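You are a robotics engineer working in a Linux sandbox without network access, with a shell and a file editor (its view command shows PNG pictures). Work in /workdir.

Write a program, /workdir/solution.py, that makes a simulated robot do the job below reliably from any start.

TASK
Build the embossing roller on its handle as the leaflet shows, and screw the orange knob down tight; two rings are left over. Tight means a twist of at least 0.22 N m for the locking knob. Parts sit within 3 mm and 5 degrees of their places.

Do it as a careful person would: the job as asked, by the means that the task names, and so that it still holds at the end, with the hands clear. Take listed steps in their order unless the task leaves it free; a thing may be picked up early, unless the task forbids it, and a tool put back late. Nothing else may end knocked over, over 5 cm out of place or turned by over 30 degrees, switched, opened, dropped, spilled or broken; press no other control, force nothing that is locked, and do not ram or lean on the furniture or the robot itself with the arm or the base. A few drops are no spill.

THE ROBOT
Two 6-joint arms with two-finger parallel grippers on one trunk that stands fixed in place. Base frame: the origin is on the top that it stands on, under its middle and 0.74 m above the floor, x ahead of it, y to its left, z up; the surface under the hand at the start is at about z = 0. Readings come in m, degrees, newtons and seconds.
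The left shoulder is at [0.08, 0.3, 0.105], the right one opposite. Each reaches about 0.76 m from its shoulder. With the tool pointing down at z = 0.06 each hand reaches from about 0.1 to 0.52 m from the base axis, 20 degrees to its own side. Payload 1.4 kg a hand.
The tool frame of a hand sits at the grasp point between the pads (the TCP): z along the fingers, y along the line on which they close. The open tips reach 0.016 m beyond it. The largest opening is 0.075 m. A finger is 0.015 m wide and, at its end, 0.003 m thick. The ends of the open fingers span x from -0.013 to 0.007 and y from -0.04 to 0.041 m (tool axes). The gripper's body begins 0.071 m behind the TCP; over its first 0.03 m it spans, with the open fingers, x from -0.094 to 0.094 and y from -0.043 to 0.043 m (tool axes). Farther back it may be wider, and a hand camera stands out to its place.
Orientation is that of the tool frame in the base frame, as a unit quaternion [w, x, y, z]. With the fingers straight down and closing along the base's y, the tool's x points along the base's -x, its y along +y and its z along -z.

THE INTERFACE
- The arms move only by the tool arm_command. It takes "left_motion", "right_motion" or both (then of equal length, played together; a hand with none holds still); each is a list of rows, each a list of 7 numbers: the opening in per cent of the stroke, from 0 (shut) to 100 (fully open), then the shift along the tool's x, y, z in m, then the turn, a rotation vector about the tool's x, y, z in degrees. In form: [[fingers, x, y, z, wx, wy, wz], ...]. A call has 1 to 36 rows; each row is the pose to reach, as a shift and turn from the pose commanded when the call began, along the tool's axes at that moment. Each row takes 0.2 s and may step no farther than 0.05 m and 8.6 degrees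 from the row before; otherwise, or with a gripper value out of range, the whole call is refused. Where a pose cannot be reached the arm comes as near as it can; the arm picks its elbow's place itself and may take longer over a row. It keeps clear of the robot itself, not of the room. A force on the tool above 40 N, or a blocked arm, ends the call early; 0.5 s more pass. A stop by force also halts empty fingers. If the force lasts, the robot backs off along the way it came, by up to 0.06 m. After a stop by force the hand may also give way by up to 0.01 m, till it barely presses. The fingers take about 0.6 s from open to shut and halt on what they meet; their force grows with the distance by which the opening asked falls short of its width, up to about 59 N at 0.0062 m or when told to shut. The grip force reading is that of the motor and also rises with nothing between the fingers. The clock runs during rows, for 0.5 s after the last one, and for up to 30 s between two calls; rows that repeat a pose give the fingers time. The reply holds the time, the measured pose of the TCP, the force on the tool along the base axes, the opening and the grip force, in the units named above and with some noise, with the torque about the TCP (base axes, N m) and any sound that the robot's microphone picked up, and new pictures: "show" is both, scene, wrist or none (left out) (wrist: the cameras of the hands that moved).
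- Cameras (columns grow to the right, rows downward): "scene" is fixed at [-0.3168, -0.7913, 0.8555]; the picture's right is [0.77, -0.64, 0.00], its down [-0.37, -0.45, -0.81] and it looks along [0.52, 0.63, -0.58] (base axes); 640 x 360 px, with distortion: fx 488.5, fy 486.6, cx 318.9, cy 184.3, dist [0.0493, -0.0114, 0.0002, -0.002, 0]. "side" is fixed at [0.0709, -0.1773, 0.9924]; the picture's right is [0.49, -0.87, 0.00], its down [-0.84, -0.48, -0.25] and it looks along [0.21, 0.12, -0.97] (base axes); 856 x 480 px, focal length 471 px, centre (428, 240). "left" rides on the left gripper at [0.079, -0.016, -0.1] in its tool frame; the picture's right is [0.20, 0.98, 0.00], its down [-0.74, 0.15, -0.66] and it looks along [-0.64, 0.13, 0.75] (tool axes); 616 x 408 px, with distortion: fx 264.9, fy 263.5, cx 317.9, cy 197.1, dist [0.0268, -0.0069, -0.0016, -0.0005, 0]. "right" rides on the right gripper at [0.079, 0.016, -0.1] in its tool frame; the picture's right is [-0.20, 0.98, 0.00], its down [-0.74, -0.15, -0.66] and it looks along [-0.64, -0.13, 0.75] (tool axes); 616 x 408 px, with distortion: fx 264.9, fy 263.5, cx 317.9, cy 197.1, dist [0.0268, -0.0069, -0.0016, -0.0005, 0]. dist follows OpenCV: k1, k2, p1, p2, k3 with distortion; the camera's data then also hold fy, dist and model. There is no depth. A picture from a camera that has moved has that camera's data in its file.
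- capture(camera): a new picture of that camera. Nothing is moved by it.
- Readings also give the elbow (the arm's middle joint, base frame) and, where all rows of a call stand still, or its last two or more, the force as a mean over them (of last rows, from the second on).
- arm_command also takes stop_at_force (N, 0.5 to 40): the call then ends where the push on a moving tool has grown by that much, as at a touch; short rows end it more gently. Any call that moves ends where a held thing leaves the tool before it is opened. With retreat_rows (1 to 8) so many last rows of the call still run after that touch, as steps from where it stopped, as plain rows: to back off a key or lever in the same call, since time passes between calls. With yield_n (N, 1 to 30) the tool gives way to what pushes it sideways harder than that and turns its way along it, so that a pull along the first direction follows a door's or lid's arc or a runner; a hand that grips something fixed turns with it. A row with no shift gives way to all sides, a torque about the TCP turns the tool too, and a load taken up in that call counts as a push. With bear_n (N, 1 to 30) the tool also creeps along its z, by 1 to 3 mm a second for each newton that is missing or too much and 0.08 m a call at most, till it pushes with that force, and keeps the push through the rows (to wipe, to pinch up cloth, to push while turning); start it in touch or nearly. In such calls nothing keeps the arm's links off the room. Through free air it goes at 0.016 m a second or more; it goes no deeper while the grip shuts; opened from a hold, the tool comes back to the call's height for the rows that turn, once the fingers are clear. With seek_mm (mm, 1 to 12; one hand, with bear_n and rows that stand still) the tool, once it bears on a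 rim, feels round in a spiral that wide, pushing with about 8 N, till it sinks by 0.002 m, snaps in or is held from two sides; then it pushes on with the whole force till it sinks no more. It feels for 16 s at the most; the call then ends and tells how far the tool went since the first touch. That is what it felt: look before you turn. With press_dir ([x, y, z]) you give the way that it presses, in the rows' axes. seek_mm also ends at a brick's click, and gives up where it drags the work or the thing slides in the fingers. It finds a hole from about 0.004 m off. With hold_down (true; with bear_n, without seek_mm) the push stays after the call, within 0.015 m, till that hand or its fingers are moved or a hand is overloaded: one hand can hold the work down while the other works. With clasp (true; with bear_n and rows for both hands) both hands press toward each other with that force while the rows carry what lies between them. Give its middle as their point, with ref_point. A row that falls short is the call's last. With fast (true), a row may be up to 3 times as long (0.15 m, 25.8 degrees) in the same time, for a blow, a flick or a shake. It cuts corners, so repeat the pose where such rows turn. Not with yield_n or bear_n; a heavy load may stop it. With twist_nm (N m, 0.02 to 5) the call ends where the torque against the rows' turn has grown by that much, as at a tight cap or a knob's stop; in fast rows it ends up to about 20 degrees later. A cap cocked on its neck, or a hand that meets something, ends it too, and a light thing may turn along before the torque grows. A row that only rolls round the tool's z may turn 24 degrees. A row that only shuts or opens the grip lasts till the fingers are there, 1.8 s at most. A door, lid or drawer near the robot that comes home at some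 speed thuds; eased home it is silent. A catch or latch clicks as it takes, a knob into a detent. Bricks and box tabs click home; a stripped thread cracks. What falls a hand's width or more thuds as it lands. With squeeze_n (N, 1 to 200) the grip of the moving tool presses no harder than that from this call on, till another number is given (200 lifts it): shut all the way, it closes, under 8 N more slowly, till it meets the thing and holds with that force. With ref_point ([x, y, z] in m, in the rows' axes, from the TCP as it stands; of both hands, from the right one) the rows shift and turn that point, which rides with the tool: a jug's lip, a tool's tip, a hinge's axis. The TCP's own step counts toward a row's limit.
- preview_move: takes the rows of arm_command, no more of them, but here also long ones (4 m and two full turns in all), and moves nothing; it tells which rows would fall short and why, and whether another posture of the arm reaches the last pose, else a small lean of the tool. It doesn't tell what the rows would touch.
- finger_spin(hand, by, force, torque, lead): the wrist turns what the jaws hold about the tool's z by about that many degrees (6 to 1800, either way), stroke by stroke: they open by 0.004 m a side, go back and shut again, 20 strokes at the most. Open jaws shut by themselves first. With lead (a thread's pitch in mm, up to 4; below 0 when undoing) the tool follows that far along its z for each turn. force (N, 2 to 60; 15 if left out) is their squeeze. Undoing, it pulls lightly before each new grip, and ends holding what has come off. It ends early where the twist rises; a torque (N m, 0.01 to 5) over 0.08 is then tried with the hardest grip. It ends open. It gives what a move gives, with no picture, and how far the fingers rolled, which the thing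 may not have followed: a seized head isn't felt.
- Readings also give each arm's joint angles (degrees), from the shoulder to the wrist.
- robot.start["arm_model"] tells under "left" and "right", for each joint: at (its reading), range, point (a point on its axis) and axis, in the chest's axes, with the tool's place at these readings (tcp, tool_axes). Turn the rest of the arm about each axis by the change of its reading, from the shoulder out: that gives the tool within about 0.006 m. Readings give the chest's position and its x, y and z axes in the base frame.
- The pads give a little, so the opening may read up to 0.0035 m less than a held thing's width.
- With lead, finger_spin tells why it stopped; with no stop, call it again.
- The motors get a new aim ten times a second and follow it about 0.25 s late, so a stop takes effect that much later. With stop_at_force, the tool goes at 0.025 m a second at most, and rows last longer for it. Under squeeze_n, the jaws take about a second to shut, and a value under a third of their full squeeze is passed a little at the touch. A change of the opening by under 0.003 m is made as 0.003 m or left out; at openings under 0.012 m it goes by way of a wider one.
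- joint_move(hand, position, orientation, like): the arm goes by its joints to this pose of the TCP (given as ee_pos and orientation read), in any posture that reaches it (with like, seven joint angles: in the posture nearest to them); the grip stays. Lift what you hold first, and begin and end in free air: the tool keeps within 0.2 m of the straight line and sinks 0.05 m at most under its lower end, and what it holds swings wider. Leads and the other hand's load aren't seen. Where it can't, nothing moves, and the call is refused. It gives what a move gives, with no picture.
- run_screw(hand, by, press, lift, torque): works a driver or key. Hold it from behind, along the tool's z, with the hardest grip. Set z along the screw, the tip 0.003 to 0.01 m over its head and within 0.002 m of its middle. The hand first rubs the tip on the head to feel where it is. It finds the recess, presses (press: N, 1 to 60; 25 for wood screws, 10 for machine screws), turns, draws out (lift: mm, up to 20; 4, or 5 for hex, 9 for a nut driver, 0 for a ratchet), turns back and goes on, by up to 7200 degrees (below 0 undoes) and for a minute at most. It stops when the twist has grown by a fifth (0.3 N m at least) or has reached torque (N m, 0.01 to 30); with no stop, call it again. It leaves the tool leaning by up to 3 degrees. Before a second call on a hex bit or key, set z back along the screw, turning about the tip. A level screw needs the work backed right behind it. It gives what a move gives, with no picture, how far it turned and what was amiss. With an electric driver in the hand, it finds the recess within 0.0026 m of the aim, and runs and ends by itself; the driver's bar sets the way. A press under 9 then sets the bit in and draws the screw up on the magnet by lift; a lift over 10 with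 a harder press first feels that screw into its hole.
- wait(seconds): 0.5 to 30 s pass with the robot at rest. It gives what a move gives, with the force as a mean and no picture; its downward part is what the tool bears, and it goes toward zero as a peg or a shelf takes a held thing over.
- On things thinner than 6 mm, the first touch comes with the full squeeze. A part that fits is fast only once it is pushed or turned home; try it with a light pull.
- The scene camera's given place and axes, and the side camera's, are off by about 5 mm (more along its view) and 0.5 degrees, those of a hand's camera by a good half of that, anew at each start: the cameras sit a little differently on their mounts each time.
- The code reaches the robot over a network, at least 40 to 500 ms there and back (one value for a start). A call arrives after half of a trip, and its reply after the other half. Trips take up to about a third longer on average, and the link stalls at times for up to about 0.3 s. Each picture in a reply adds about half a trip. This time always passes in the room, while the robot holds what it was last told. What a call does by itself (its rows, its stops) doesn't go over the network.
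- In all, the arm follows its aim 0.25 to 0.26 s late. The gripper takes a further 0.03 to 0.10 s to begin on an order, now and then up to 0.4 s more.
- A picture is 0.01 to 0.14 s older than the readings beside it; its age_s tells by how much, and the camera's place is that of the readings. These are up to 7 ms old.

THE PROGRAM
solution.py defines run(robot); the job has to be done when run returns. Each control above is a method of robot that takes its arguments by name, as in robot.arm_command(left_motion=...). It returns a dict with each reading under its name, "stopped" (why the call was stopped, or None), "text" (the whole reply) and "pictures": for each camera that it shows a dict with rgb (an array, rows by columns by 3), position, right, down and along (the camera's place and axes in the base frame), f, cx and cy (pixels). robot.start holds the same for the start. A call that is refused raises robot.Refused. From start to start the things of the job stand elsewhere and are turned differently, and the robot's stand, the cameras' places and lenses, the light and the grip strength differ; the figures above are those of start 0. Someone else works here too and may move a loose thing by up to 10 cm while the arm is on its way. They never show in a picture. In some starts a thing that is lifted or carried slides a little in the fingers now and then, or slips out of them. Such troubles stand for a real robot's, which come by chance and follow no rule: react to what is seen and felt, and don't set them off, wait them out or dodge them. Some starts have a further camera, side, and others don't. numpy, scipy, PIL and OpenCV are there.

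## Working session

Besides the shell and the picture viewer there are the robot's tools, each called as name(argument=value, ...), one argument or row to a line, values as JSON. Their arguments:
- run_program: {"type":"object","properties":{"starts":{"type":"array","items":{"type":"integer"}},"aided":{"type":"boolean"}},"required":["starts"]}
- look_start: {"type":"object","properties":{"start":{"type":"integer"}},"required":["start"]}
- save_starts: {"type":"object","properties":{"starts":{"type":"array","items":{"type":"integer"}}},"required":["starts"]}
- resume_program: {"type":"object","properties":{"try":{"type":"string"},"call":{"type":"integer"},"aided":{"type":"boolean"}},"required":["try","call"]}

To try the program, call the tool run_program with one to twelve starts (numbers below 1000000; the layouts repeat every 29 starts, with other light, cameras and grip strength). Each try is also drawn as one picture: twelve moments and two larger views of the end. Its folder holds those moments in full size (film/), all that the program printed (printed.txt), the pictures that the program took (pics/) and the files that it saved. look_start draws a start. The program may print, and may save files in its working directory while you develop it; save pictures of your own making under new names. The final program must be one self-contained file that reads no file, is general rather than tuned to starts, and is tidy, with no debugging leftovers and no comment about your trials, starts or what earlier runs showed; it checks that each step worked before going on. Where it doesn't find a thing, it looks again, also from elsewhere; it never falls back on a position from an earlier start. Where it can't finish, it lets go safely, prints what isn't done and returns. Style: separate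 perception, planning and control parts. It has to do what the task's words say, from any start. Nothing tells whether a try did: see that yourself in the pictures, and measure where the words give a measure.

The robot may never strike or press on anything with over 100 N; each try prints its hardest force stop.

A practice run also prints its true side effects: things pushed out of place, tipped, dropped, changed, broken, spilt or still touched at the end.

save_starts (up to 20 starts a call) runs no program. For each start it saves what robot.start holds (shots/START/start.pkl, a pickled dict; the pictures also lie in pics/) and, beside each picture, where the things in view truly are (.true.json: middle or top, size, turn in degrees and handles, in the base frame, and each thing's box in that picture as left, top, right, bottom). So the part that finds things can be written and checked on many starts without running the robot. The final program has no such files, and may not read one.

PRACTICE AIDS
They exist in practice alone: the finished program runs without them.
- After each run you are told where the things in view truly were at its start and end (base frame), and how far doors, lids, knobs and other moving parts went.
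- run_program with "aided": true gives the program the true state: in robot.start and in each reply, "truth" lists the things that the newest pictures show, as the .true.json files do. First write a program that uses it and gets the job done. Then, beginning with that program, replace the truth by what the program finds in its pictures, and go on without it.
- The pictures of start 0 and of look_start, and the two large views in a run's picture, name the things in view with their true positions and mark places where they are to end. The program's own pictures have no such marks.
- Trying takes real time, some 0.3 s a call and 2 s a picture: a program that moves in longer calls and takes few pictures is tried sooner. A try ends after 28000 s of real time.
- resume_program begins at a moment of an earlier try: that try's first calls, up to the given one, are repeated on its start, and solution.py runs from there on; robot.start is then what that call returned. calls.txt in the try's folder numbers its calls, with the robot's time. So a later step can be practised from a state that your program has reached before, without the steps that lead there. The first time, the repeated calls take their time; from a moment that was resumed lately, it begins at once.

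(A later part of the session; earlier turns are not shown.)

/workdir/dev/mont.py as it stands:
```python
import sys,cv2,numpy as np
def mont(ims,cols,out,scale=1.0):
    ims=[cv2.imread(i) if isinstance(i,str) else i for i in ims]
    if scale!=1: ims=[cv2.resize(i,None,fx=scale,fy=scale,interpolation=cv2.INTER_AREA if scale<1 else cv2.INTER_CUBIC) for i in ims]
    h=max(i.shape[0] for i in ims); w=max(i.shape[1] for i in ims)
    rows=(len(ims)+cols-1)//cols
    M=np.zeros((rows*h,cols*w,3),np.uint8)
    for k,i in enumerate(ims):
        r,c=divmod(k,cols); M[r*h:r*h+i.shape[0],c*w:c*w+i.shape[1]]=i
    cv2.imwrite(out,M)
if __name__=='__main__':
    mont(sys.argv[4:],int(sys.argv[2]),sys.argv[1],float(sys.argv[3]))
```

View /workdir/dev/m.png

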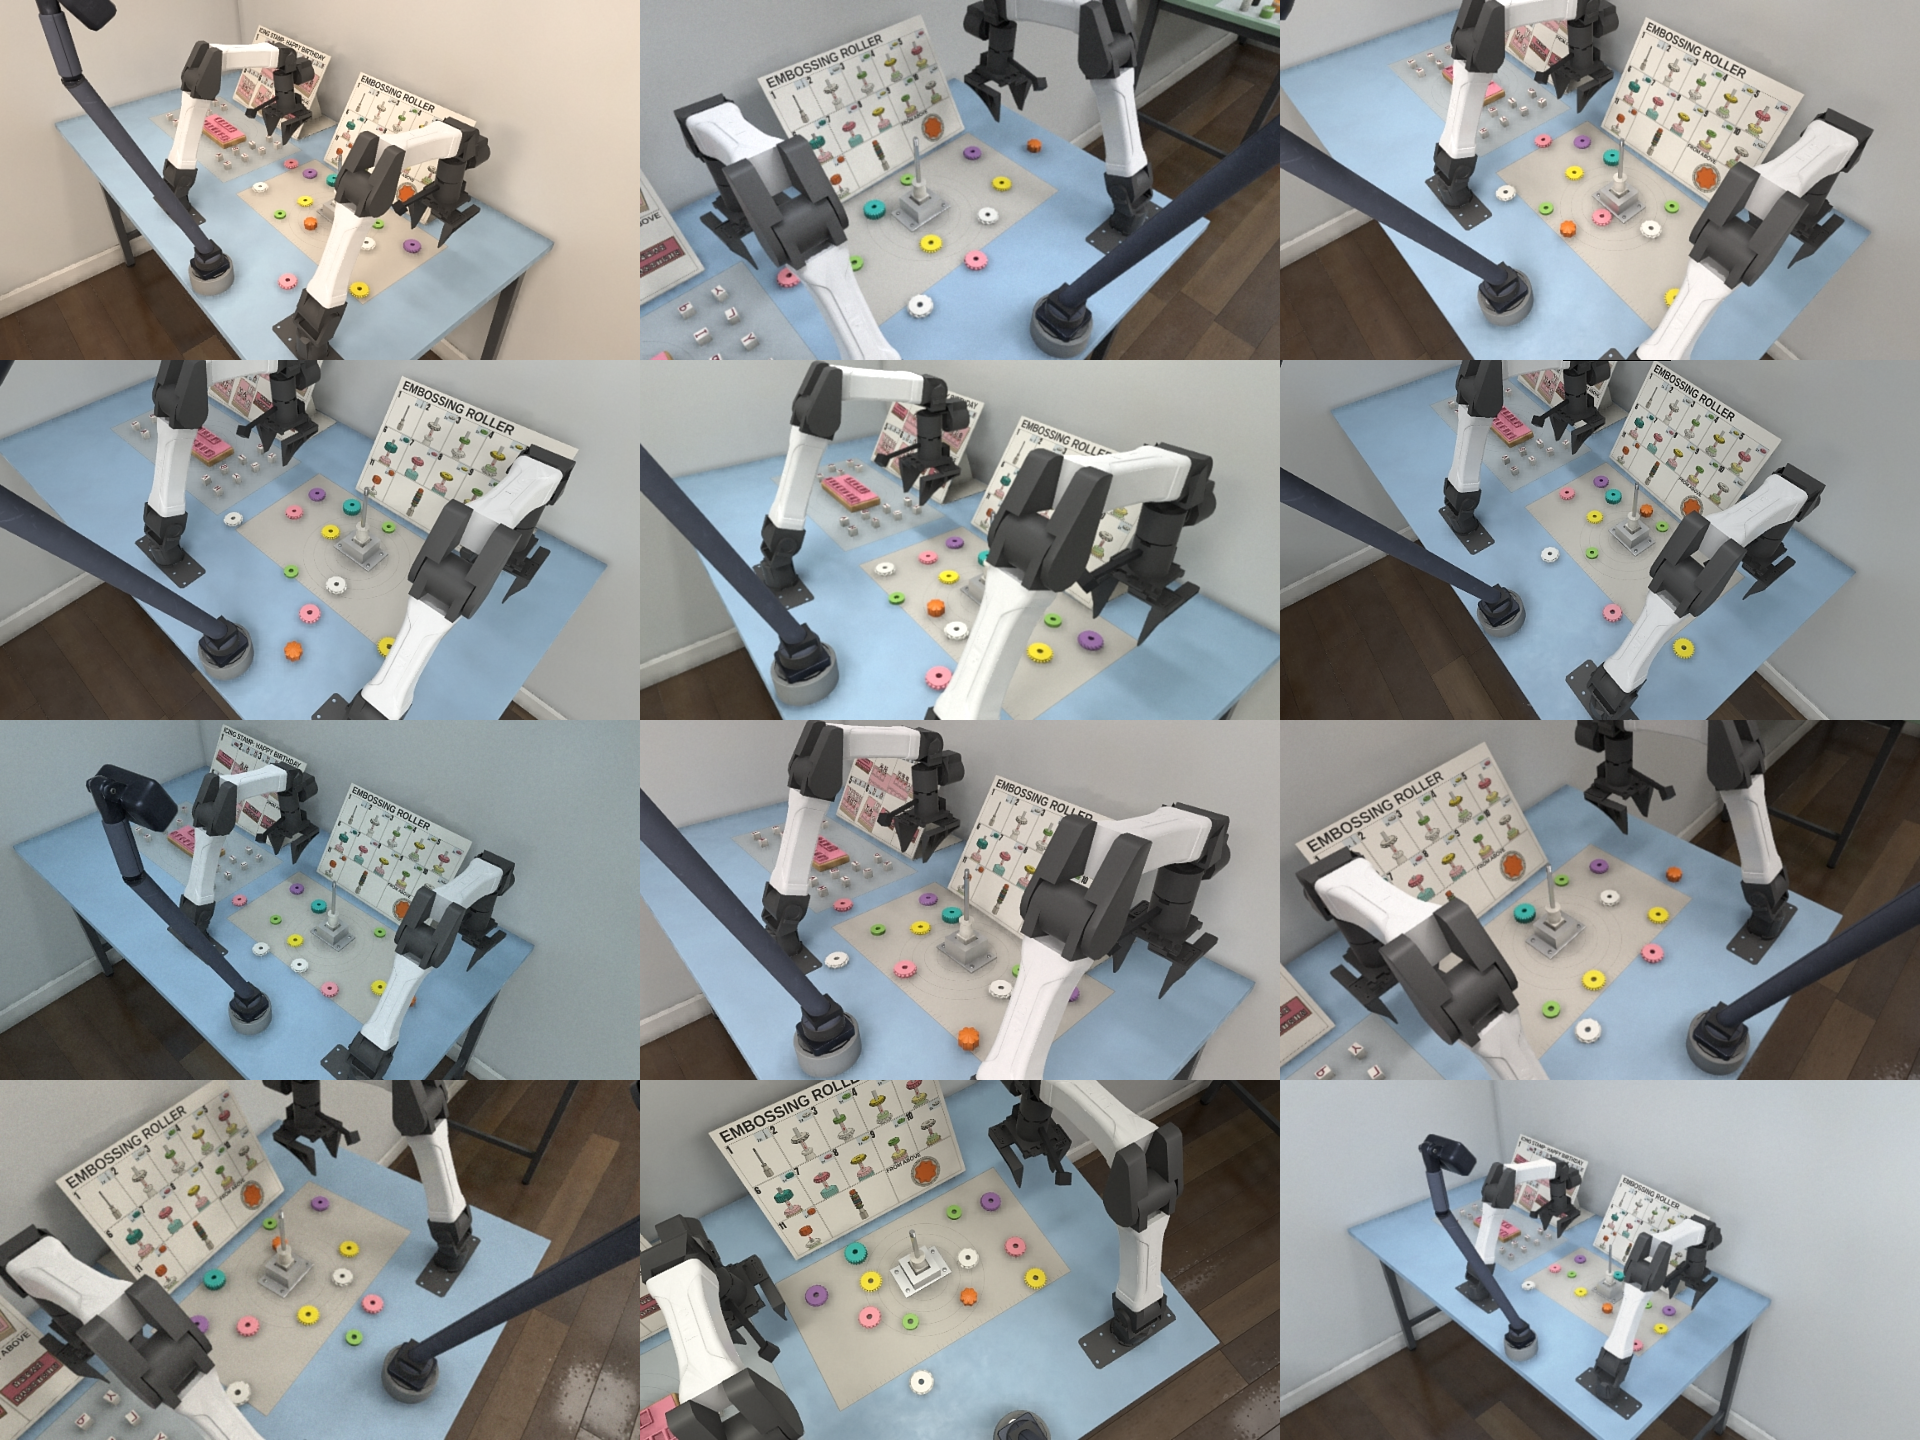

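View /workdir/dev/a.png

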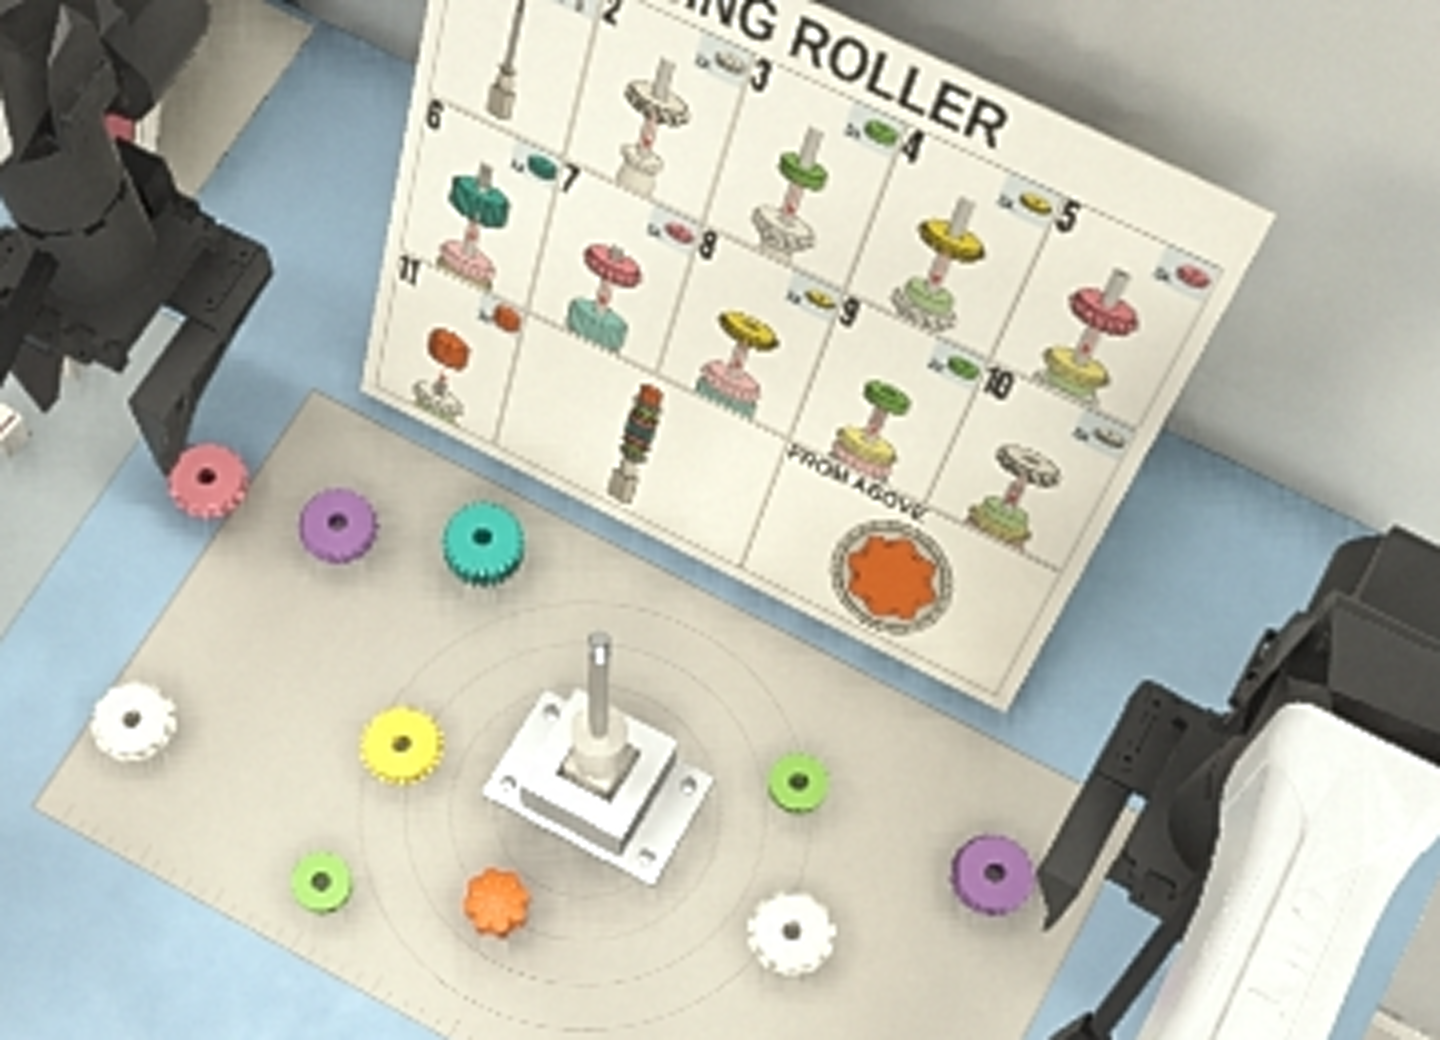

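```bash
cd /workdir; cat > dev/common.py <<'E'
import pickle,json,glob,os,cv2,numpy as np
def load(s): return pickle.load(open(f'/workdir/shots/{s}/start.pkl','rb'))
def truth(s):
    out={}
    for f in glob.glob(f'/workdir/shots/{s}/pics/*.true.json'):
        for t in json.load(open(f))['things']:
            out[(t['name'],tuple(t.get('centre',t.get('top',[]))))]=t
    return list(out.values())
def project(p,P):
    P=np.asarray(P,float)-np.asarray(p['position'])
    x=P@np.asarray(p['right']);y=P@np.asarray(p['down']);z=P@np.asarray(p['along'])
    x=x/z;y=y/z
    if 'dist' in p:
        k1,k2,p1,p2,k3=p['dist'];r2=x*x+y*y
        s=1+k1*r2+k2*r2*r2+k3*r2**3
        x,y=x*s+2*p1*x*y+p2*(r2+2*x*x),y*s+p1*(r2+2*y*y)+2*p2*x*y
    return np.stack([p['cx']+p['f']*x,p['cy']+p.get('fy',p['f'])*y],-1)
E
python3 - <<'E'
import sys; sys.path.insert(0,'dev')
from common import *
names=set()
for s in range(40):
    d=load(s); T=truth(s)
    names|={t['name'] for t in T}
    print(s,list(d['pictures']),np.round(d['pictures']['scene']['position'],2),round(d['pictures']['scene']['f']),d['pictures']['scene']['rgb'].shape,d['pictures']['left']['rgb'].shape,round(d['pictures']['left']['f']),d['chest position'],d['left_ee_pos'])
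print(names)
for s in range(30):
    T=truth(s)
    print(s,' '.join(f"{t['name'][:3]}({t['centre'][0]:.2f},{t['centre'][1]:.2f})" for t in sorted(T,key=lambda t:t['name']) if 'tile' not in t['name']))
E
```

```text
0 ['scene', 'right', 'left', 'side'] [-0.32 -0.79  0.86] 488 (360, 640, 3) (408, 616, 3) 265 [-0.0001, 0.0, 0.105] [0.3972, 0.2938, 0.1171]
1 ['scene', 'right', 'left', 'side'] [-0.2   0.42  0.76] 480 (360, 640, 3) (408, 616, 3) 265 [0.0, -0.0002, 0.1049] [0.3984, 0.2941, 0.1139]
2 ['scene', 'right', 'left', 'side'] [-0.13 -0.41  0.8 ] 438 (360, 640, 3) (408, 616, 3) 265 [0.0, 0.0001, 0.105] [0.3979, 0.2937, 0.1171]
3 ['scene', 'right', 'left', 'side'] [-0.16 -0.41  0.8 ] 436 (360, 640, 3) (408, 616, 3) 265 [0.0002, -0.0, 0.1049] [0.398, 0.2937, 0.1176]
4 ['scene', 'right', 'left', 'side'] [-0.12 -0.58  0.6 ] 462 (360, 640, 3) (408, 616, 3) 265 [-0.0001, -0.0001, 0.1051] [0.3979, 0.2942, 0.1174]
5 ['scene', 'right', 'left', 'side'] [-0.08 -0.44  0.83] 390 (360, 640, 3) (408, 616, 3) 265 [0.0001, -0.0002, 0.105] [0.3973, 0.2937, 0.1166]
6 ['scene', 'right', 'left', 'side'] [-0.37 -0.58  1.02] 488 (360, 640, 3) (408, 616, 3) 265 [-0.0, -0.0, 0.1051] [0.3974, 0.2936, 0.1157]
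7 ['scene', 'right', 'left', 'side'] [-0.18 -0.53  0.64] 474 (360, 640, 3) (408, 616, 3) 265 [0.0, 0.0001, 0.1049] [0.3973, 0.2942, 0.1196]
8 ['scene', 'right', 'left', 'side'] [-0.1   0.42  0.79] 486 (360, 640, 3) (408, 616, 3) 265 [0.0, -0.0001, 0.1049] [0.3972, 0.2944, 0.1173]
9 ['scene', 'right', 'left', 'side'] [-0.07  0.39  0.84] 472 (360, 640, 3) (408, 616, 3) 265 [-0.0002, 0.0003, 0.1051] [0.3973, 0.2942, 0.107]
10 ['scene', 'right', 'left', 'side'] [0.04 0.1  0.96] 488 (360, 640, 3) (408, 616, 3) 265 [0.0003, 0.0, 0.105] [0.3973, 0.2937, 0.118]
11 ['scene', 'right', 'left', 'side'] [-0.61 -0.89  1.1 ] 488 (360, 640, 3) (408, 616, 3) 265 [0.0001, -0.0, 0.1051] [0.3969, 0.2941, 0.1171]
12 ['scene', 'right', 'left', 'side'] [-0.02  0.44  0.83] 488 (360, 640, 3) (408, 616, 3) 265 [0.0002, 0.0, 0.105] [0.3978, 0.2941, 0.1173]
13 ['scene', 'right', 'left', 'side'] [-0.16 -0.98  1.33] 488 (360, 640, 3) (408, 616, 3) 265 [0.0001, -0.0001, 0.1048] [0.3976, 0.2939, 0.1172]
14 ['scene', 'right', 'left', 'side'] [-0.04 -0.79  1.04] 488 (360, 640, 3) (408, 616, 3) 265 [0.0, -0.0001, 0.1049] [0.3983, 0.2937, 0.1178]
15 ['scene', 'right', 'left', 'side'] [-0.15 -0.41  0.77] 485 (360, 640, 3) (408, 616, 3) 265 [0.0002, -0.0, 0.1048] [0.397, 0.2939, 0.1172]
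16 ['scene', 'right', 'left', 'side'] [-0.44 -1.1   1.02] 488 (360, 640, 3) (408, 616, 3) 265 [0.0001, 0.0001, 0.1051] [0.3981, 0.2951, 0.1137]
17 ['scene', 'right', 'left', 'side'] [-0.07 -0.4   0.82] 488 (360, 640, 3) (408, 616, 3) 265 [0.0002, -0.0, 0.105] [0.3983, 0.2939, 0.1171]
18 ['scene', 'right', 'left', 'side'] [ 0.47 -0.52  0.8 ] 478 (360, 640, 3) (408, 616, 3) 265 [0.0001, -0.0, 0.1049] [0.3972, 0.294, 0.1176]
19 ['scene', 'right', 'left', 'side'] [-0.09  0.45  0.77] 422 (360, 640, 3) (408, 616, 3) 265 [0.0, -0.0002, 0.1048] [0.3975, 0.2934, 0.1171]
20 ['scene', 'right', 'left', 'side'] [-0.07  0.36  0.86] 488 (360, 640, 3) (408, 616, 3) 265 [0.0, 0.0001, 0.105] [0.3975, 0.2942, 0.1077]
21 ['scene', 'right', 'left', 'side'] [0.03 0.39 0.85] 457 (360, 640, 3) (408, 616, 3) 265 [0.0001, 0.0, 0.1051] [0.3981, 0.2939, 0.1168]
22 ['scene', 'right', 'left', 'side'] [-0.14 -0.34  0.85] 414 (360, 640, 3) (408, 616, 3) 265 [-0.0001, -0.0001, 0.105] [0.3972, 0.2935, 0.1201]
23 ['scene', 'right', 'left', 'side'] [-0.01 -0.52  0.84] 488 (360, 640, 3) (408, 616, 3) 265 [0.0, 0.0, 0.1051] [0.3978, 0.2941, 0.1173]
24 ['scene', 'right', 'left', 'side'] [-0.1  -0.41  0.78] 488 (360, 640, 3) (408, 616, 3) 265 [0.0, 0.0002, 0.105] [0.3977, 0.2942, 0.1167]
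25 ['scene', 'right', 'left', 'side'] [-0.29 -0.8   0.9 ] 488 (360, 640, 3) (408, 616, 3) 265 [0.0003, 0.0001, 0.1049] [0.398, 0.2939, 0.1176]
26 ['scene', 'right', 'left', 'side'] [-0.09 -1.09  1.32] 488 (360, 640, 3) (408, 616, 3) 265 [0.0002, -0.0, 0.1049] [0.3975, 0.2936, 0.1172]
27 ['scene', 'right', 'left', 'side'] [-0.1   0.43  0.84] 412 (360, 640, 3) (408, 616, 3) 265 [-0.0001, -0.0001, 0.1051] [0.3981, 0.2941, 0.12]
28 ['scene', 'right', 'left', 'side'] [-0.19 -0.5   0.64] 470 (360, 640, 3) (408, 616, 3) 265 [0.0001, 0.0001, 0.105] [0.3979, 0.2935, 0.113]
29 ['scene', 'right', 'left', 'side'] [-0.29 -0.84  0.81] 488 (360, 640, 3) (408, 616, 3) 265 [0.0, -0.0001, 0.1049] [0.397, 0.2938, 0.1173]
30 ['scene', 'right', 'left', 'side'] [-0.34  0.59  1.04] 488 (360, 640, 3) (408, 616, 3) 265 [-0.0, 0.0, 0.1051] [0.3987, 0.2944, 0.1141]
31 ['scene', 'right', 'left', 'side'] [-0.18 -0.41  0.76] 450 (360, 640, 3) (408, 616, 3) 265 [0.0001, 0.0002, 0.105] [0.3982, 0.2938, 0.1171]
32 ['scene', 'right', 'left', 'side'] [-0.08 -0.34  0.89] 388 (360, 640, 3) (408, 616, 3) 265 [0.0001, 0.0001, 0.105] [0.3982, 0.2938, 0.1173]
33 ['scene', 'right', 'left', 'side'] [-0.87 -1.16  1.46] 488 (360, 640, 3) (408, 616, 3) 265 [-0.0, -0.0, 0.105] [0.398, 0.2942, 0.1173]
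34 ['scene', 'right', 'left', 'side'] [-0.54 -0.95  1.19] 488 (360, 640, 3) (408, 616, 3) 265 [0.0, 0.0001, 0.1049] [0.397, 0.2938, 0.1165]
35 ['scene', 'right', 'left', 'side'] [-0.06 -0.36  0.88] 488 (360, 640, 3) (408, 616, 3) 265 [0.0001, 0.0001, 0.1049] [0.3972, 0.2938, 0.116]
36 ['scene', 'right', 'left', 'side'] [0.33 0.78 0.62] 386 (360, 640, 3) (408, 616, 3) 265 [0.0, 0.0, 0.1049] [0.3974, 0.2944, 0.1199]
37 ['scene', 'right', 'left', 'side'] [-0.49 -1.08  1.08] 488 (360, 640, 3) (408, 616, 3) 265 [0.0002, 0.0001, 0.1049] [0.3973, 0.2945, 0.1175]
38 ['scene', 'right', 'left', 'side'] [-0.19  0.55  0.62] 488 (360, 640, 3) (408, 616, 3) 265 [0.0001, -0.0002, 0.1051] [0.3971, 0.2942, 0.1069]
39 ['scene', 'right', 'left', 'side'] [-0.33 -0.77  0.82] 488 (360, 640, 3) (408, 616, 3) 265 [-0.0, -0.0001, 0.1051] [0.3975, 0.2943, 0.1181]
{'pearl ring', 'rope ring', 'i-letter tile', 'fluted ring', 'l-letter tile', 'stitch ring', 'b-letter tile', 'y-letter tile', 'zigzag ring', 'p-letter tile', 'spacer ring', 'locking knob'}
0 flu(0.48,0.12) loc(0.30,0.00) pea(0.44,0.28) pea(0.13,-0.12) rop(0.45,-0.22) rop(0.45,0.20) spa(0.26,0.09) spa(0.44,-0.11) sti(0.24,-0.25) sti(0.35,0.10) zig(0.36,-0.14) zig(0.29,0.23)
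1 flu(0.45,0.07) loc(0.36,-0.35) pea(0.42,0.28) pea(0.20,0.00) rop(0.45,-0.22) rop(0.45,0.20) spa(0.36,0.18) spa(0.48,-0.05) sti(0.32,-0.20) sti(0.30,0.04) zig(0.27,-0.10) zig(0.20,0.14)
2 flu(0.42,0.15) loc(0.19,0.05) pea(0.32,0.32) pea(0.27,0.03) rop(0.40,0.25) rop(0.40,-0.17) spa(0.19,0.13) spa(0.41,-0.06) sti(0.25,-0.22) sti(0.31,0.18) zig(0.33,-0.07) zig(0.15,0.23)
3 flu(0.47,0.10) loc(0.09,-0.09) pea(0.36,0.19) pea(0.18,-0.05) rop(0.45,-0.22) rop(0.45,0.20) spa(0.23,0.06) spa(0.49,-0.01) sti(0.23,-0.22) sti(0.38,0.08) zig(0.27,-0.04) zig(0.24,0.29)
4 flu(0.47,0.09) loc(0.27,0.01) pea(0.36,0.18) pea(0.17,-0.13) rop(0.45,-0.22) rop(0.45,0.20) spa(0.23,0.10) spa(0.43,-0.14) sti(0.35,-0.19) sti(0.35,0.09) zig(0.27,-0.06) zig(0.26,0.20)
5 flu(0.44,0.13) loc(0.47,0.03) pea(0.34,0.22) pea(0.20,-0.15) rop(0.45,-0.22) rop(0.45,0.20) spa(0.27,0.01) spa(0.47,-0.04) sti(0.27,-0.31) sti(0.35,0.10) zig(0.30,-0.19) zig(0.18,0.08)
6 flu(0.39,0.14) loc(0.30,-0.25) pea(0.24,0.34) pea(0.19,-0.09) rop(0.40,0.25) rop(0.40,-0.17) spa(0.26,0.20) spa(0.43,-0.05) sti(0.28,-0.17) sti(0.24,0.10) zig(0.19,0.03) zig(0.16,0.14)
7 flu(0.39,0.15) loc(0.18,-0.14) pea(0.23,0.36) pea(0.21,0.08) rop(0.40,0.25) rop(0.40,-0.17) spa(0.24,0.23) spa(0.37,-0.08) sti(0.28,-0.19) sti(0.31,0.17) zig(0.31,-0.09) zig(0.12,0.19)
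8 flu(0.47,-0.01) loc(0.29,-0.31) pea(0.36,0.21) pea(0.20,-0.09) rop(0.45,-0.22) rop(0.45,0.20) spa(0.27,0.13) spa(0.48,-0.13) sti(0.25,-0.19) sti(0.25,0.03) zig(0.36,-0.16) zig(0.19,0.12)
9 flu(0.45,0.05) loc(0.39,-0.11) pea(0.32,0.09) pea(0.14,-0.10) rop(0.40,-0.27) spa(0.13,-0.01) spa(0.45,-0.15) sti(0.26,-0.20) sti(0.23,-0.00) zig(0.23,-0.12) zig(0.24,0.21)
10 flu(0.49,0.09) loc(0.28,-0.06) pea(0.35,0.13) pea(0.33,-0.21) rop(0.45,-0.22) rop(0.45,0.20) spa(0.30,0.06) spa(0.47,-0.14) sti(0.24,-0.20) sti(0.42,0.09) zig(0.36,-0.11) zig(0.19,0.10)
11 flu(0.46,0.02) loc(0.31,-0.07) pea(0.34,0.22) pea(0.25,-0.24) rop(0.45,-0.22) rop(0.45,0.20) spa(0.36,0.15) spa(0.42,-0.15) sti(0.36,-0.26) sti(0.31,0.06) zig(0.34,-0.15) zig(0.21,0.22)
12 flu(0.48,-0.03) loc(0.28,-0.12) pea(0.37,0.14) pea(0.26,-0.29) rop(0.45,-0.32) spa(0.38,0.03) spa(0.47,-0.22) sti(0.36,-0.32) sti(0.33,-0.05) zig(0.29,-0.18) zig(0.33,0.23)
13 flu(0.44,0.12) loc(0.28,-0.02) pea(0.32,0.23) pea(0.26,-0.14) rop(0.45,-0.22) rop(0.45,0.20) spa(0.27,0.10) spa(0.46,-0.11) sti(0.28,-0.22) sti(0.36,0.14) zig(0.38,-0.14) zig(0.19,0.05)
14 flu(0.46,0.10) loc(0.27,-0.29) pea(0.36,0.19) pea(0.21,-0.19) rop(0.45,-0.22) rop(0.45,0.20) spa(0.30,0.04) spa(0.40,-0.11) sti(0.35,-0.24) sti(0.23,0.01) zig(0.32,-0.15) zig(0.23,0.16)
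15 flu(0.46,0.11) loc(0.47,-0.00) pea(0.38,0.32) pea(0.15,-0.05) rop(0.45,-0.22) rop(0.45,0.20) spa(0.22,0.08) spa(0.37,-0.11) sti(0.30,-0.22) sti(0.24,0.01) zig(0.28,-0.08) zig(0.31,0.23)
16 flu(0.45,0.09) loc(0.25,0.05) pea(0.40,0.27) pea(0.15,-0.07) rop(0.45,-0.22) rop(0.45,0.20) spa(0.26,0.14) spa(0.48,-0.16) sti(0.33,-0.22) sti(0.36,0.10) zig(0.32,-0.13) zig(0.27,0.26)
17 flu(0.42,0.11) loc(0.23,0.04) pea(0.33,0.32) pea(0.22,-0.09) rop(0.40,0.25) rop(0.40,-0.17) spa(0.32,0.24) spa(0.42,-0.01) sti(0.31,-0.15) sti(0.31,0.12) zig(0.37,-0.09) zig(0.13,0.11)
18 flu(0.47,-0.01) loc(0.22,-0.00) pea(0.38,0.19) pea(0.26,-0.20) rop(0.45,-0.22) rop(0.45,0.20) spa(0.18,0.18) spa(0.48,-0.09) sti(0.37,-0.26) sti(0.43,0.10) zig(0.31,-0.05) zig(0.27,0.24)
19 flu(0.44,0.01) loc(0.19,-0.41) pea(0.27,0.08) pea(0.20,-0.20) rop(0.45,-0.32) spa(0.35,0.09) spa(0.42,-0.23) sti(0.32,-0.23) sti(0.36,0.02) zig(0.29,-0.14) zig(0.23,0.17)
20 flu(0.33,0.05) loc(0.30,-0.02) pea(0.41,0.29) pea(0.26,-0.09) rop(0.45,-0.22) rop(0.45,0.20) spa(0.38,0.12) spa(0.44,-0.06) sti(0.28,-0.23) sti(0.46,0.10) zig(0.34,-0.11) zig(0.31,0.22)
21 flu(0.46,0.01) loc(0.23,-0.22) pea(0.45,0.12) pea(0.28,-0.14) rop(0.45,-0.22) rop(0.45,0.20) spa(0.18,-0.01) spa(0.48,-0.06) sti(0.37,-0.19) sti(0.30,0.04) zig(0.26,-0.06) zig(0.23,0.19)
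22 flu(0.47,0.12) loc(0.13,-0.14) pea(0.37,0.25) pea(0.29,-0.07) rop(0.45,-0.22) rop(0.45,0.20) spa(0.21,-0.02) spa(0.44,-0.13) sti(0.19,-0.15) sti(0.36,0.09) zig(0.33,-0.15) zig(0.17,0.15)
23 flu(0.41,0.13) loc(0.21,-0.02) pea(0.30,0.26) pea(0.14,-0.12) rop(0.40,0.25) rop(0.40,-0.17) spa(0.18,0.07) spa(0.44,0.04) sti(0.42,-0.27) sti(0.29,0.14) zig(0.23,-0.09) zig(0.20,0.23)
24 flu(0.46,0.11) loc(0.47,-0.00) pea(0.35,0.20) pea(0.23,-0.16) rop(0.45,-0.22) rop(0.45,0.20) spa(0.24,0.07) spa(0.46,-0.12) sti(0.36,-0.23) sti(0.29,-0.01) zig(0.33,-0.14) zig(0.13,0.03)
25 flu(0.48,0.12) loc(0.41,-0.30) pea(0.36,0.18) pea(0.22,-0.12) rop(0.45,-0.22) rop(0.45,0.20) spa(0.22,0.08) spa(0.50,-0.15) sti(0.24,-0.24) sti(0.47,0.04) zig(0.25,-0.02) zig(0.26,0.23)
26 flu(0.45,0.09) loc(0.29,-0.31) pea(0.26,0.30) pea(0.29,-0.07) rop(0.45,-0.22) rop(0.45,0.20) spa(0.22,0.12) spa(0.47,-0.09) sti(0.27,-0.23) sti(0.27,0.04) zig(0.36,-0.13) zig(0.28,0.20)
27 flu(0.38,0.17) loc(0.23,0.02) pea(0.23,0.33) pea(0.20,-0.08) rop(0.40,0.25) rop(0.40,-0.17) spa(0.16,0.14) spa(0.38,-0.06) sti(0.29,-0.19) sti(0.29,0.14) zig(0.30,-0.08) zig(0.06,0.14)
28 flu(0.42,0.07) loc(0.22,-0.11) pea(0.19,0.12) pea(0.20,-0.21) rop(0.40,-0.27) spa(0.14,-0.01) spa(0.45,-0.05) sti(0.30,-0.22) sti(0.32,0.03) zig(0.30,-0.14) zig(0.37,0.25)
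29 flu(0.48,0.12) loc(0.30,0.00) pea(0.44,0.28) pea(0.13,-0.12) rop(0.45,-0.22) rop(0.45,0.20) spa(0.26,0.09) spa(0.44,-0.11) sti(0.24,-0.25) sti(0.35,0.10) zig(0.36,-0.14) zig(0.29,0.23)
```

```bash
cd /workdir; python3 dev/mont.py dev/m.png 3 0.75 $(for i in 1 2 3 4 5 6 7 8 9 10 11 12 13 14 15; do echo shots/$i/pics/000_side.png; done); python3 dev/mont.py dev/m2.png 3 0.75 $(for i in 16 17 18 19 20 21 22 23 24 25 26 27 28 29 30; do echo shots/$i/pics/000_side.png; done)
```

```text
(no output)
```

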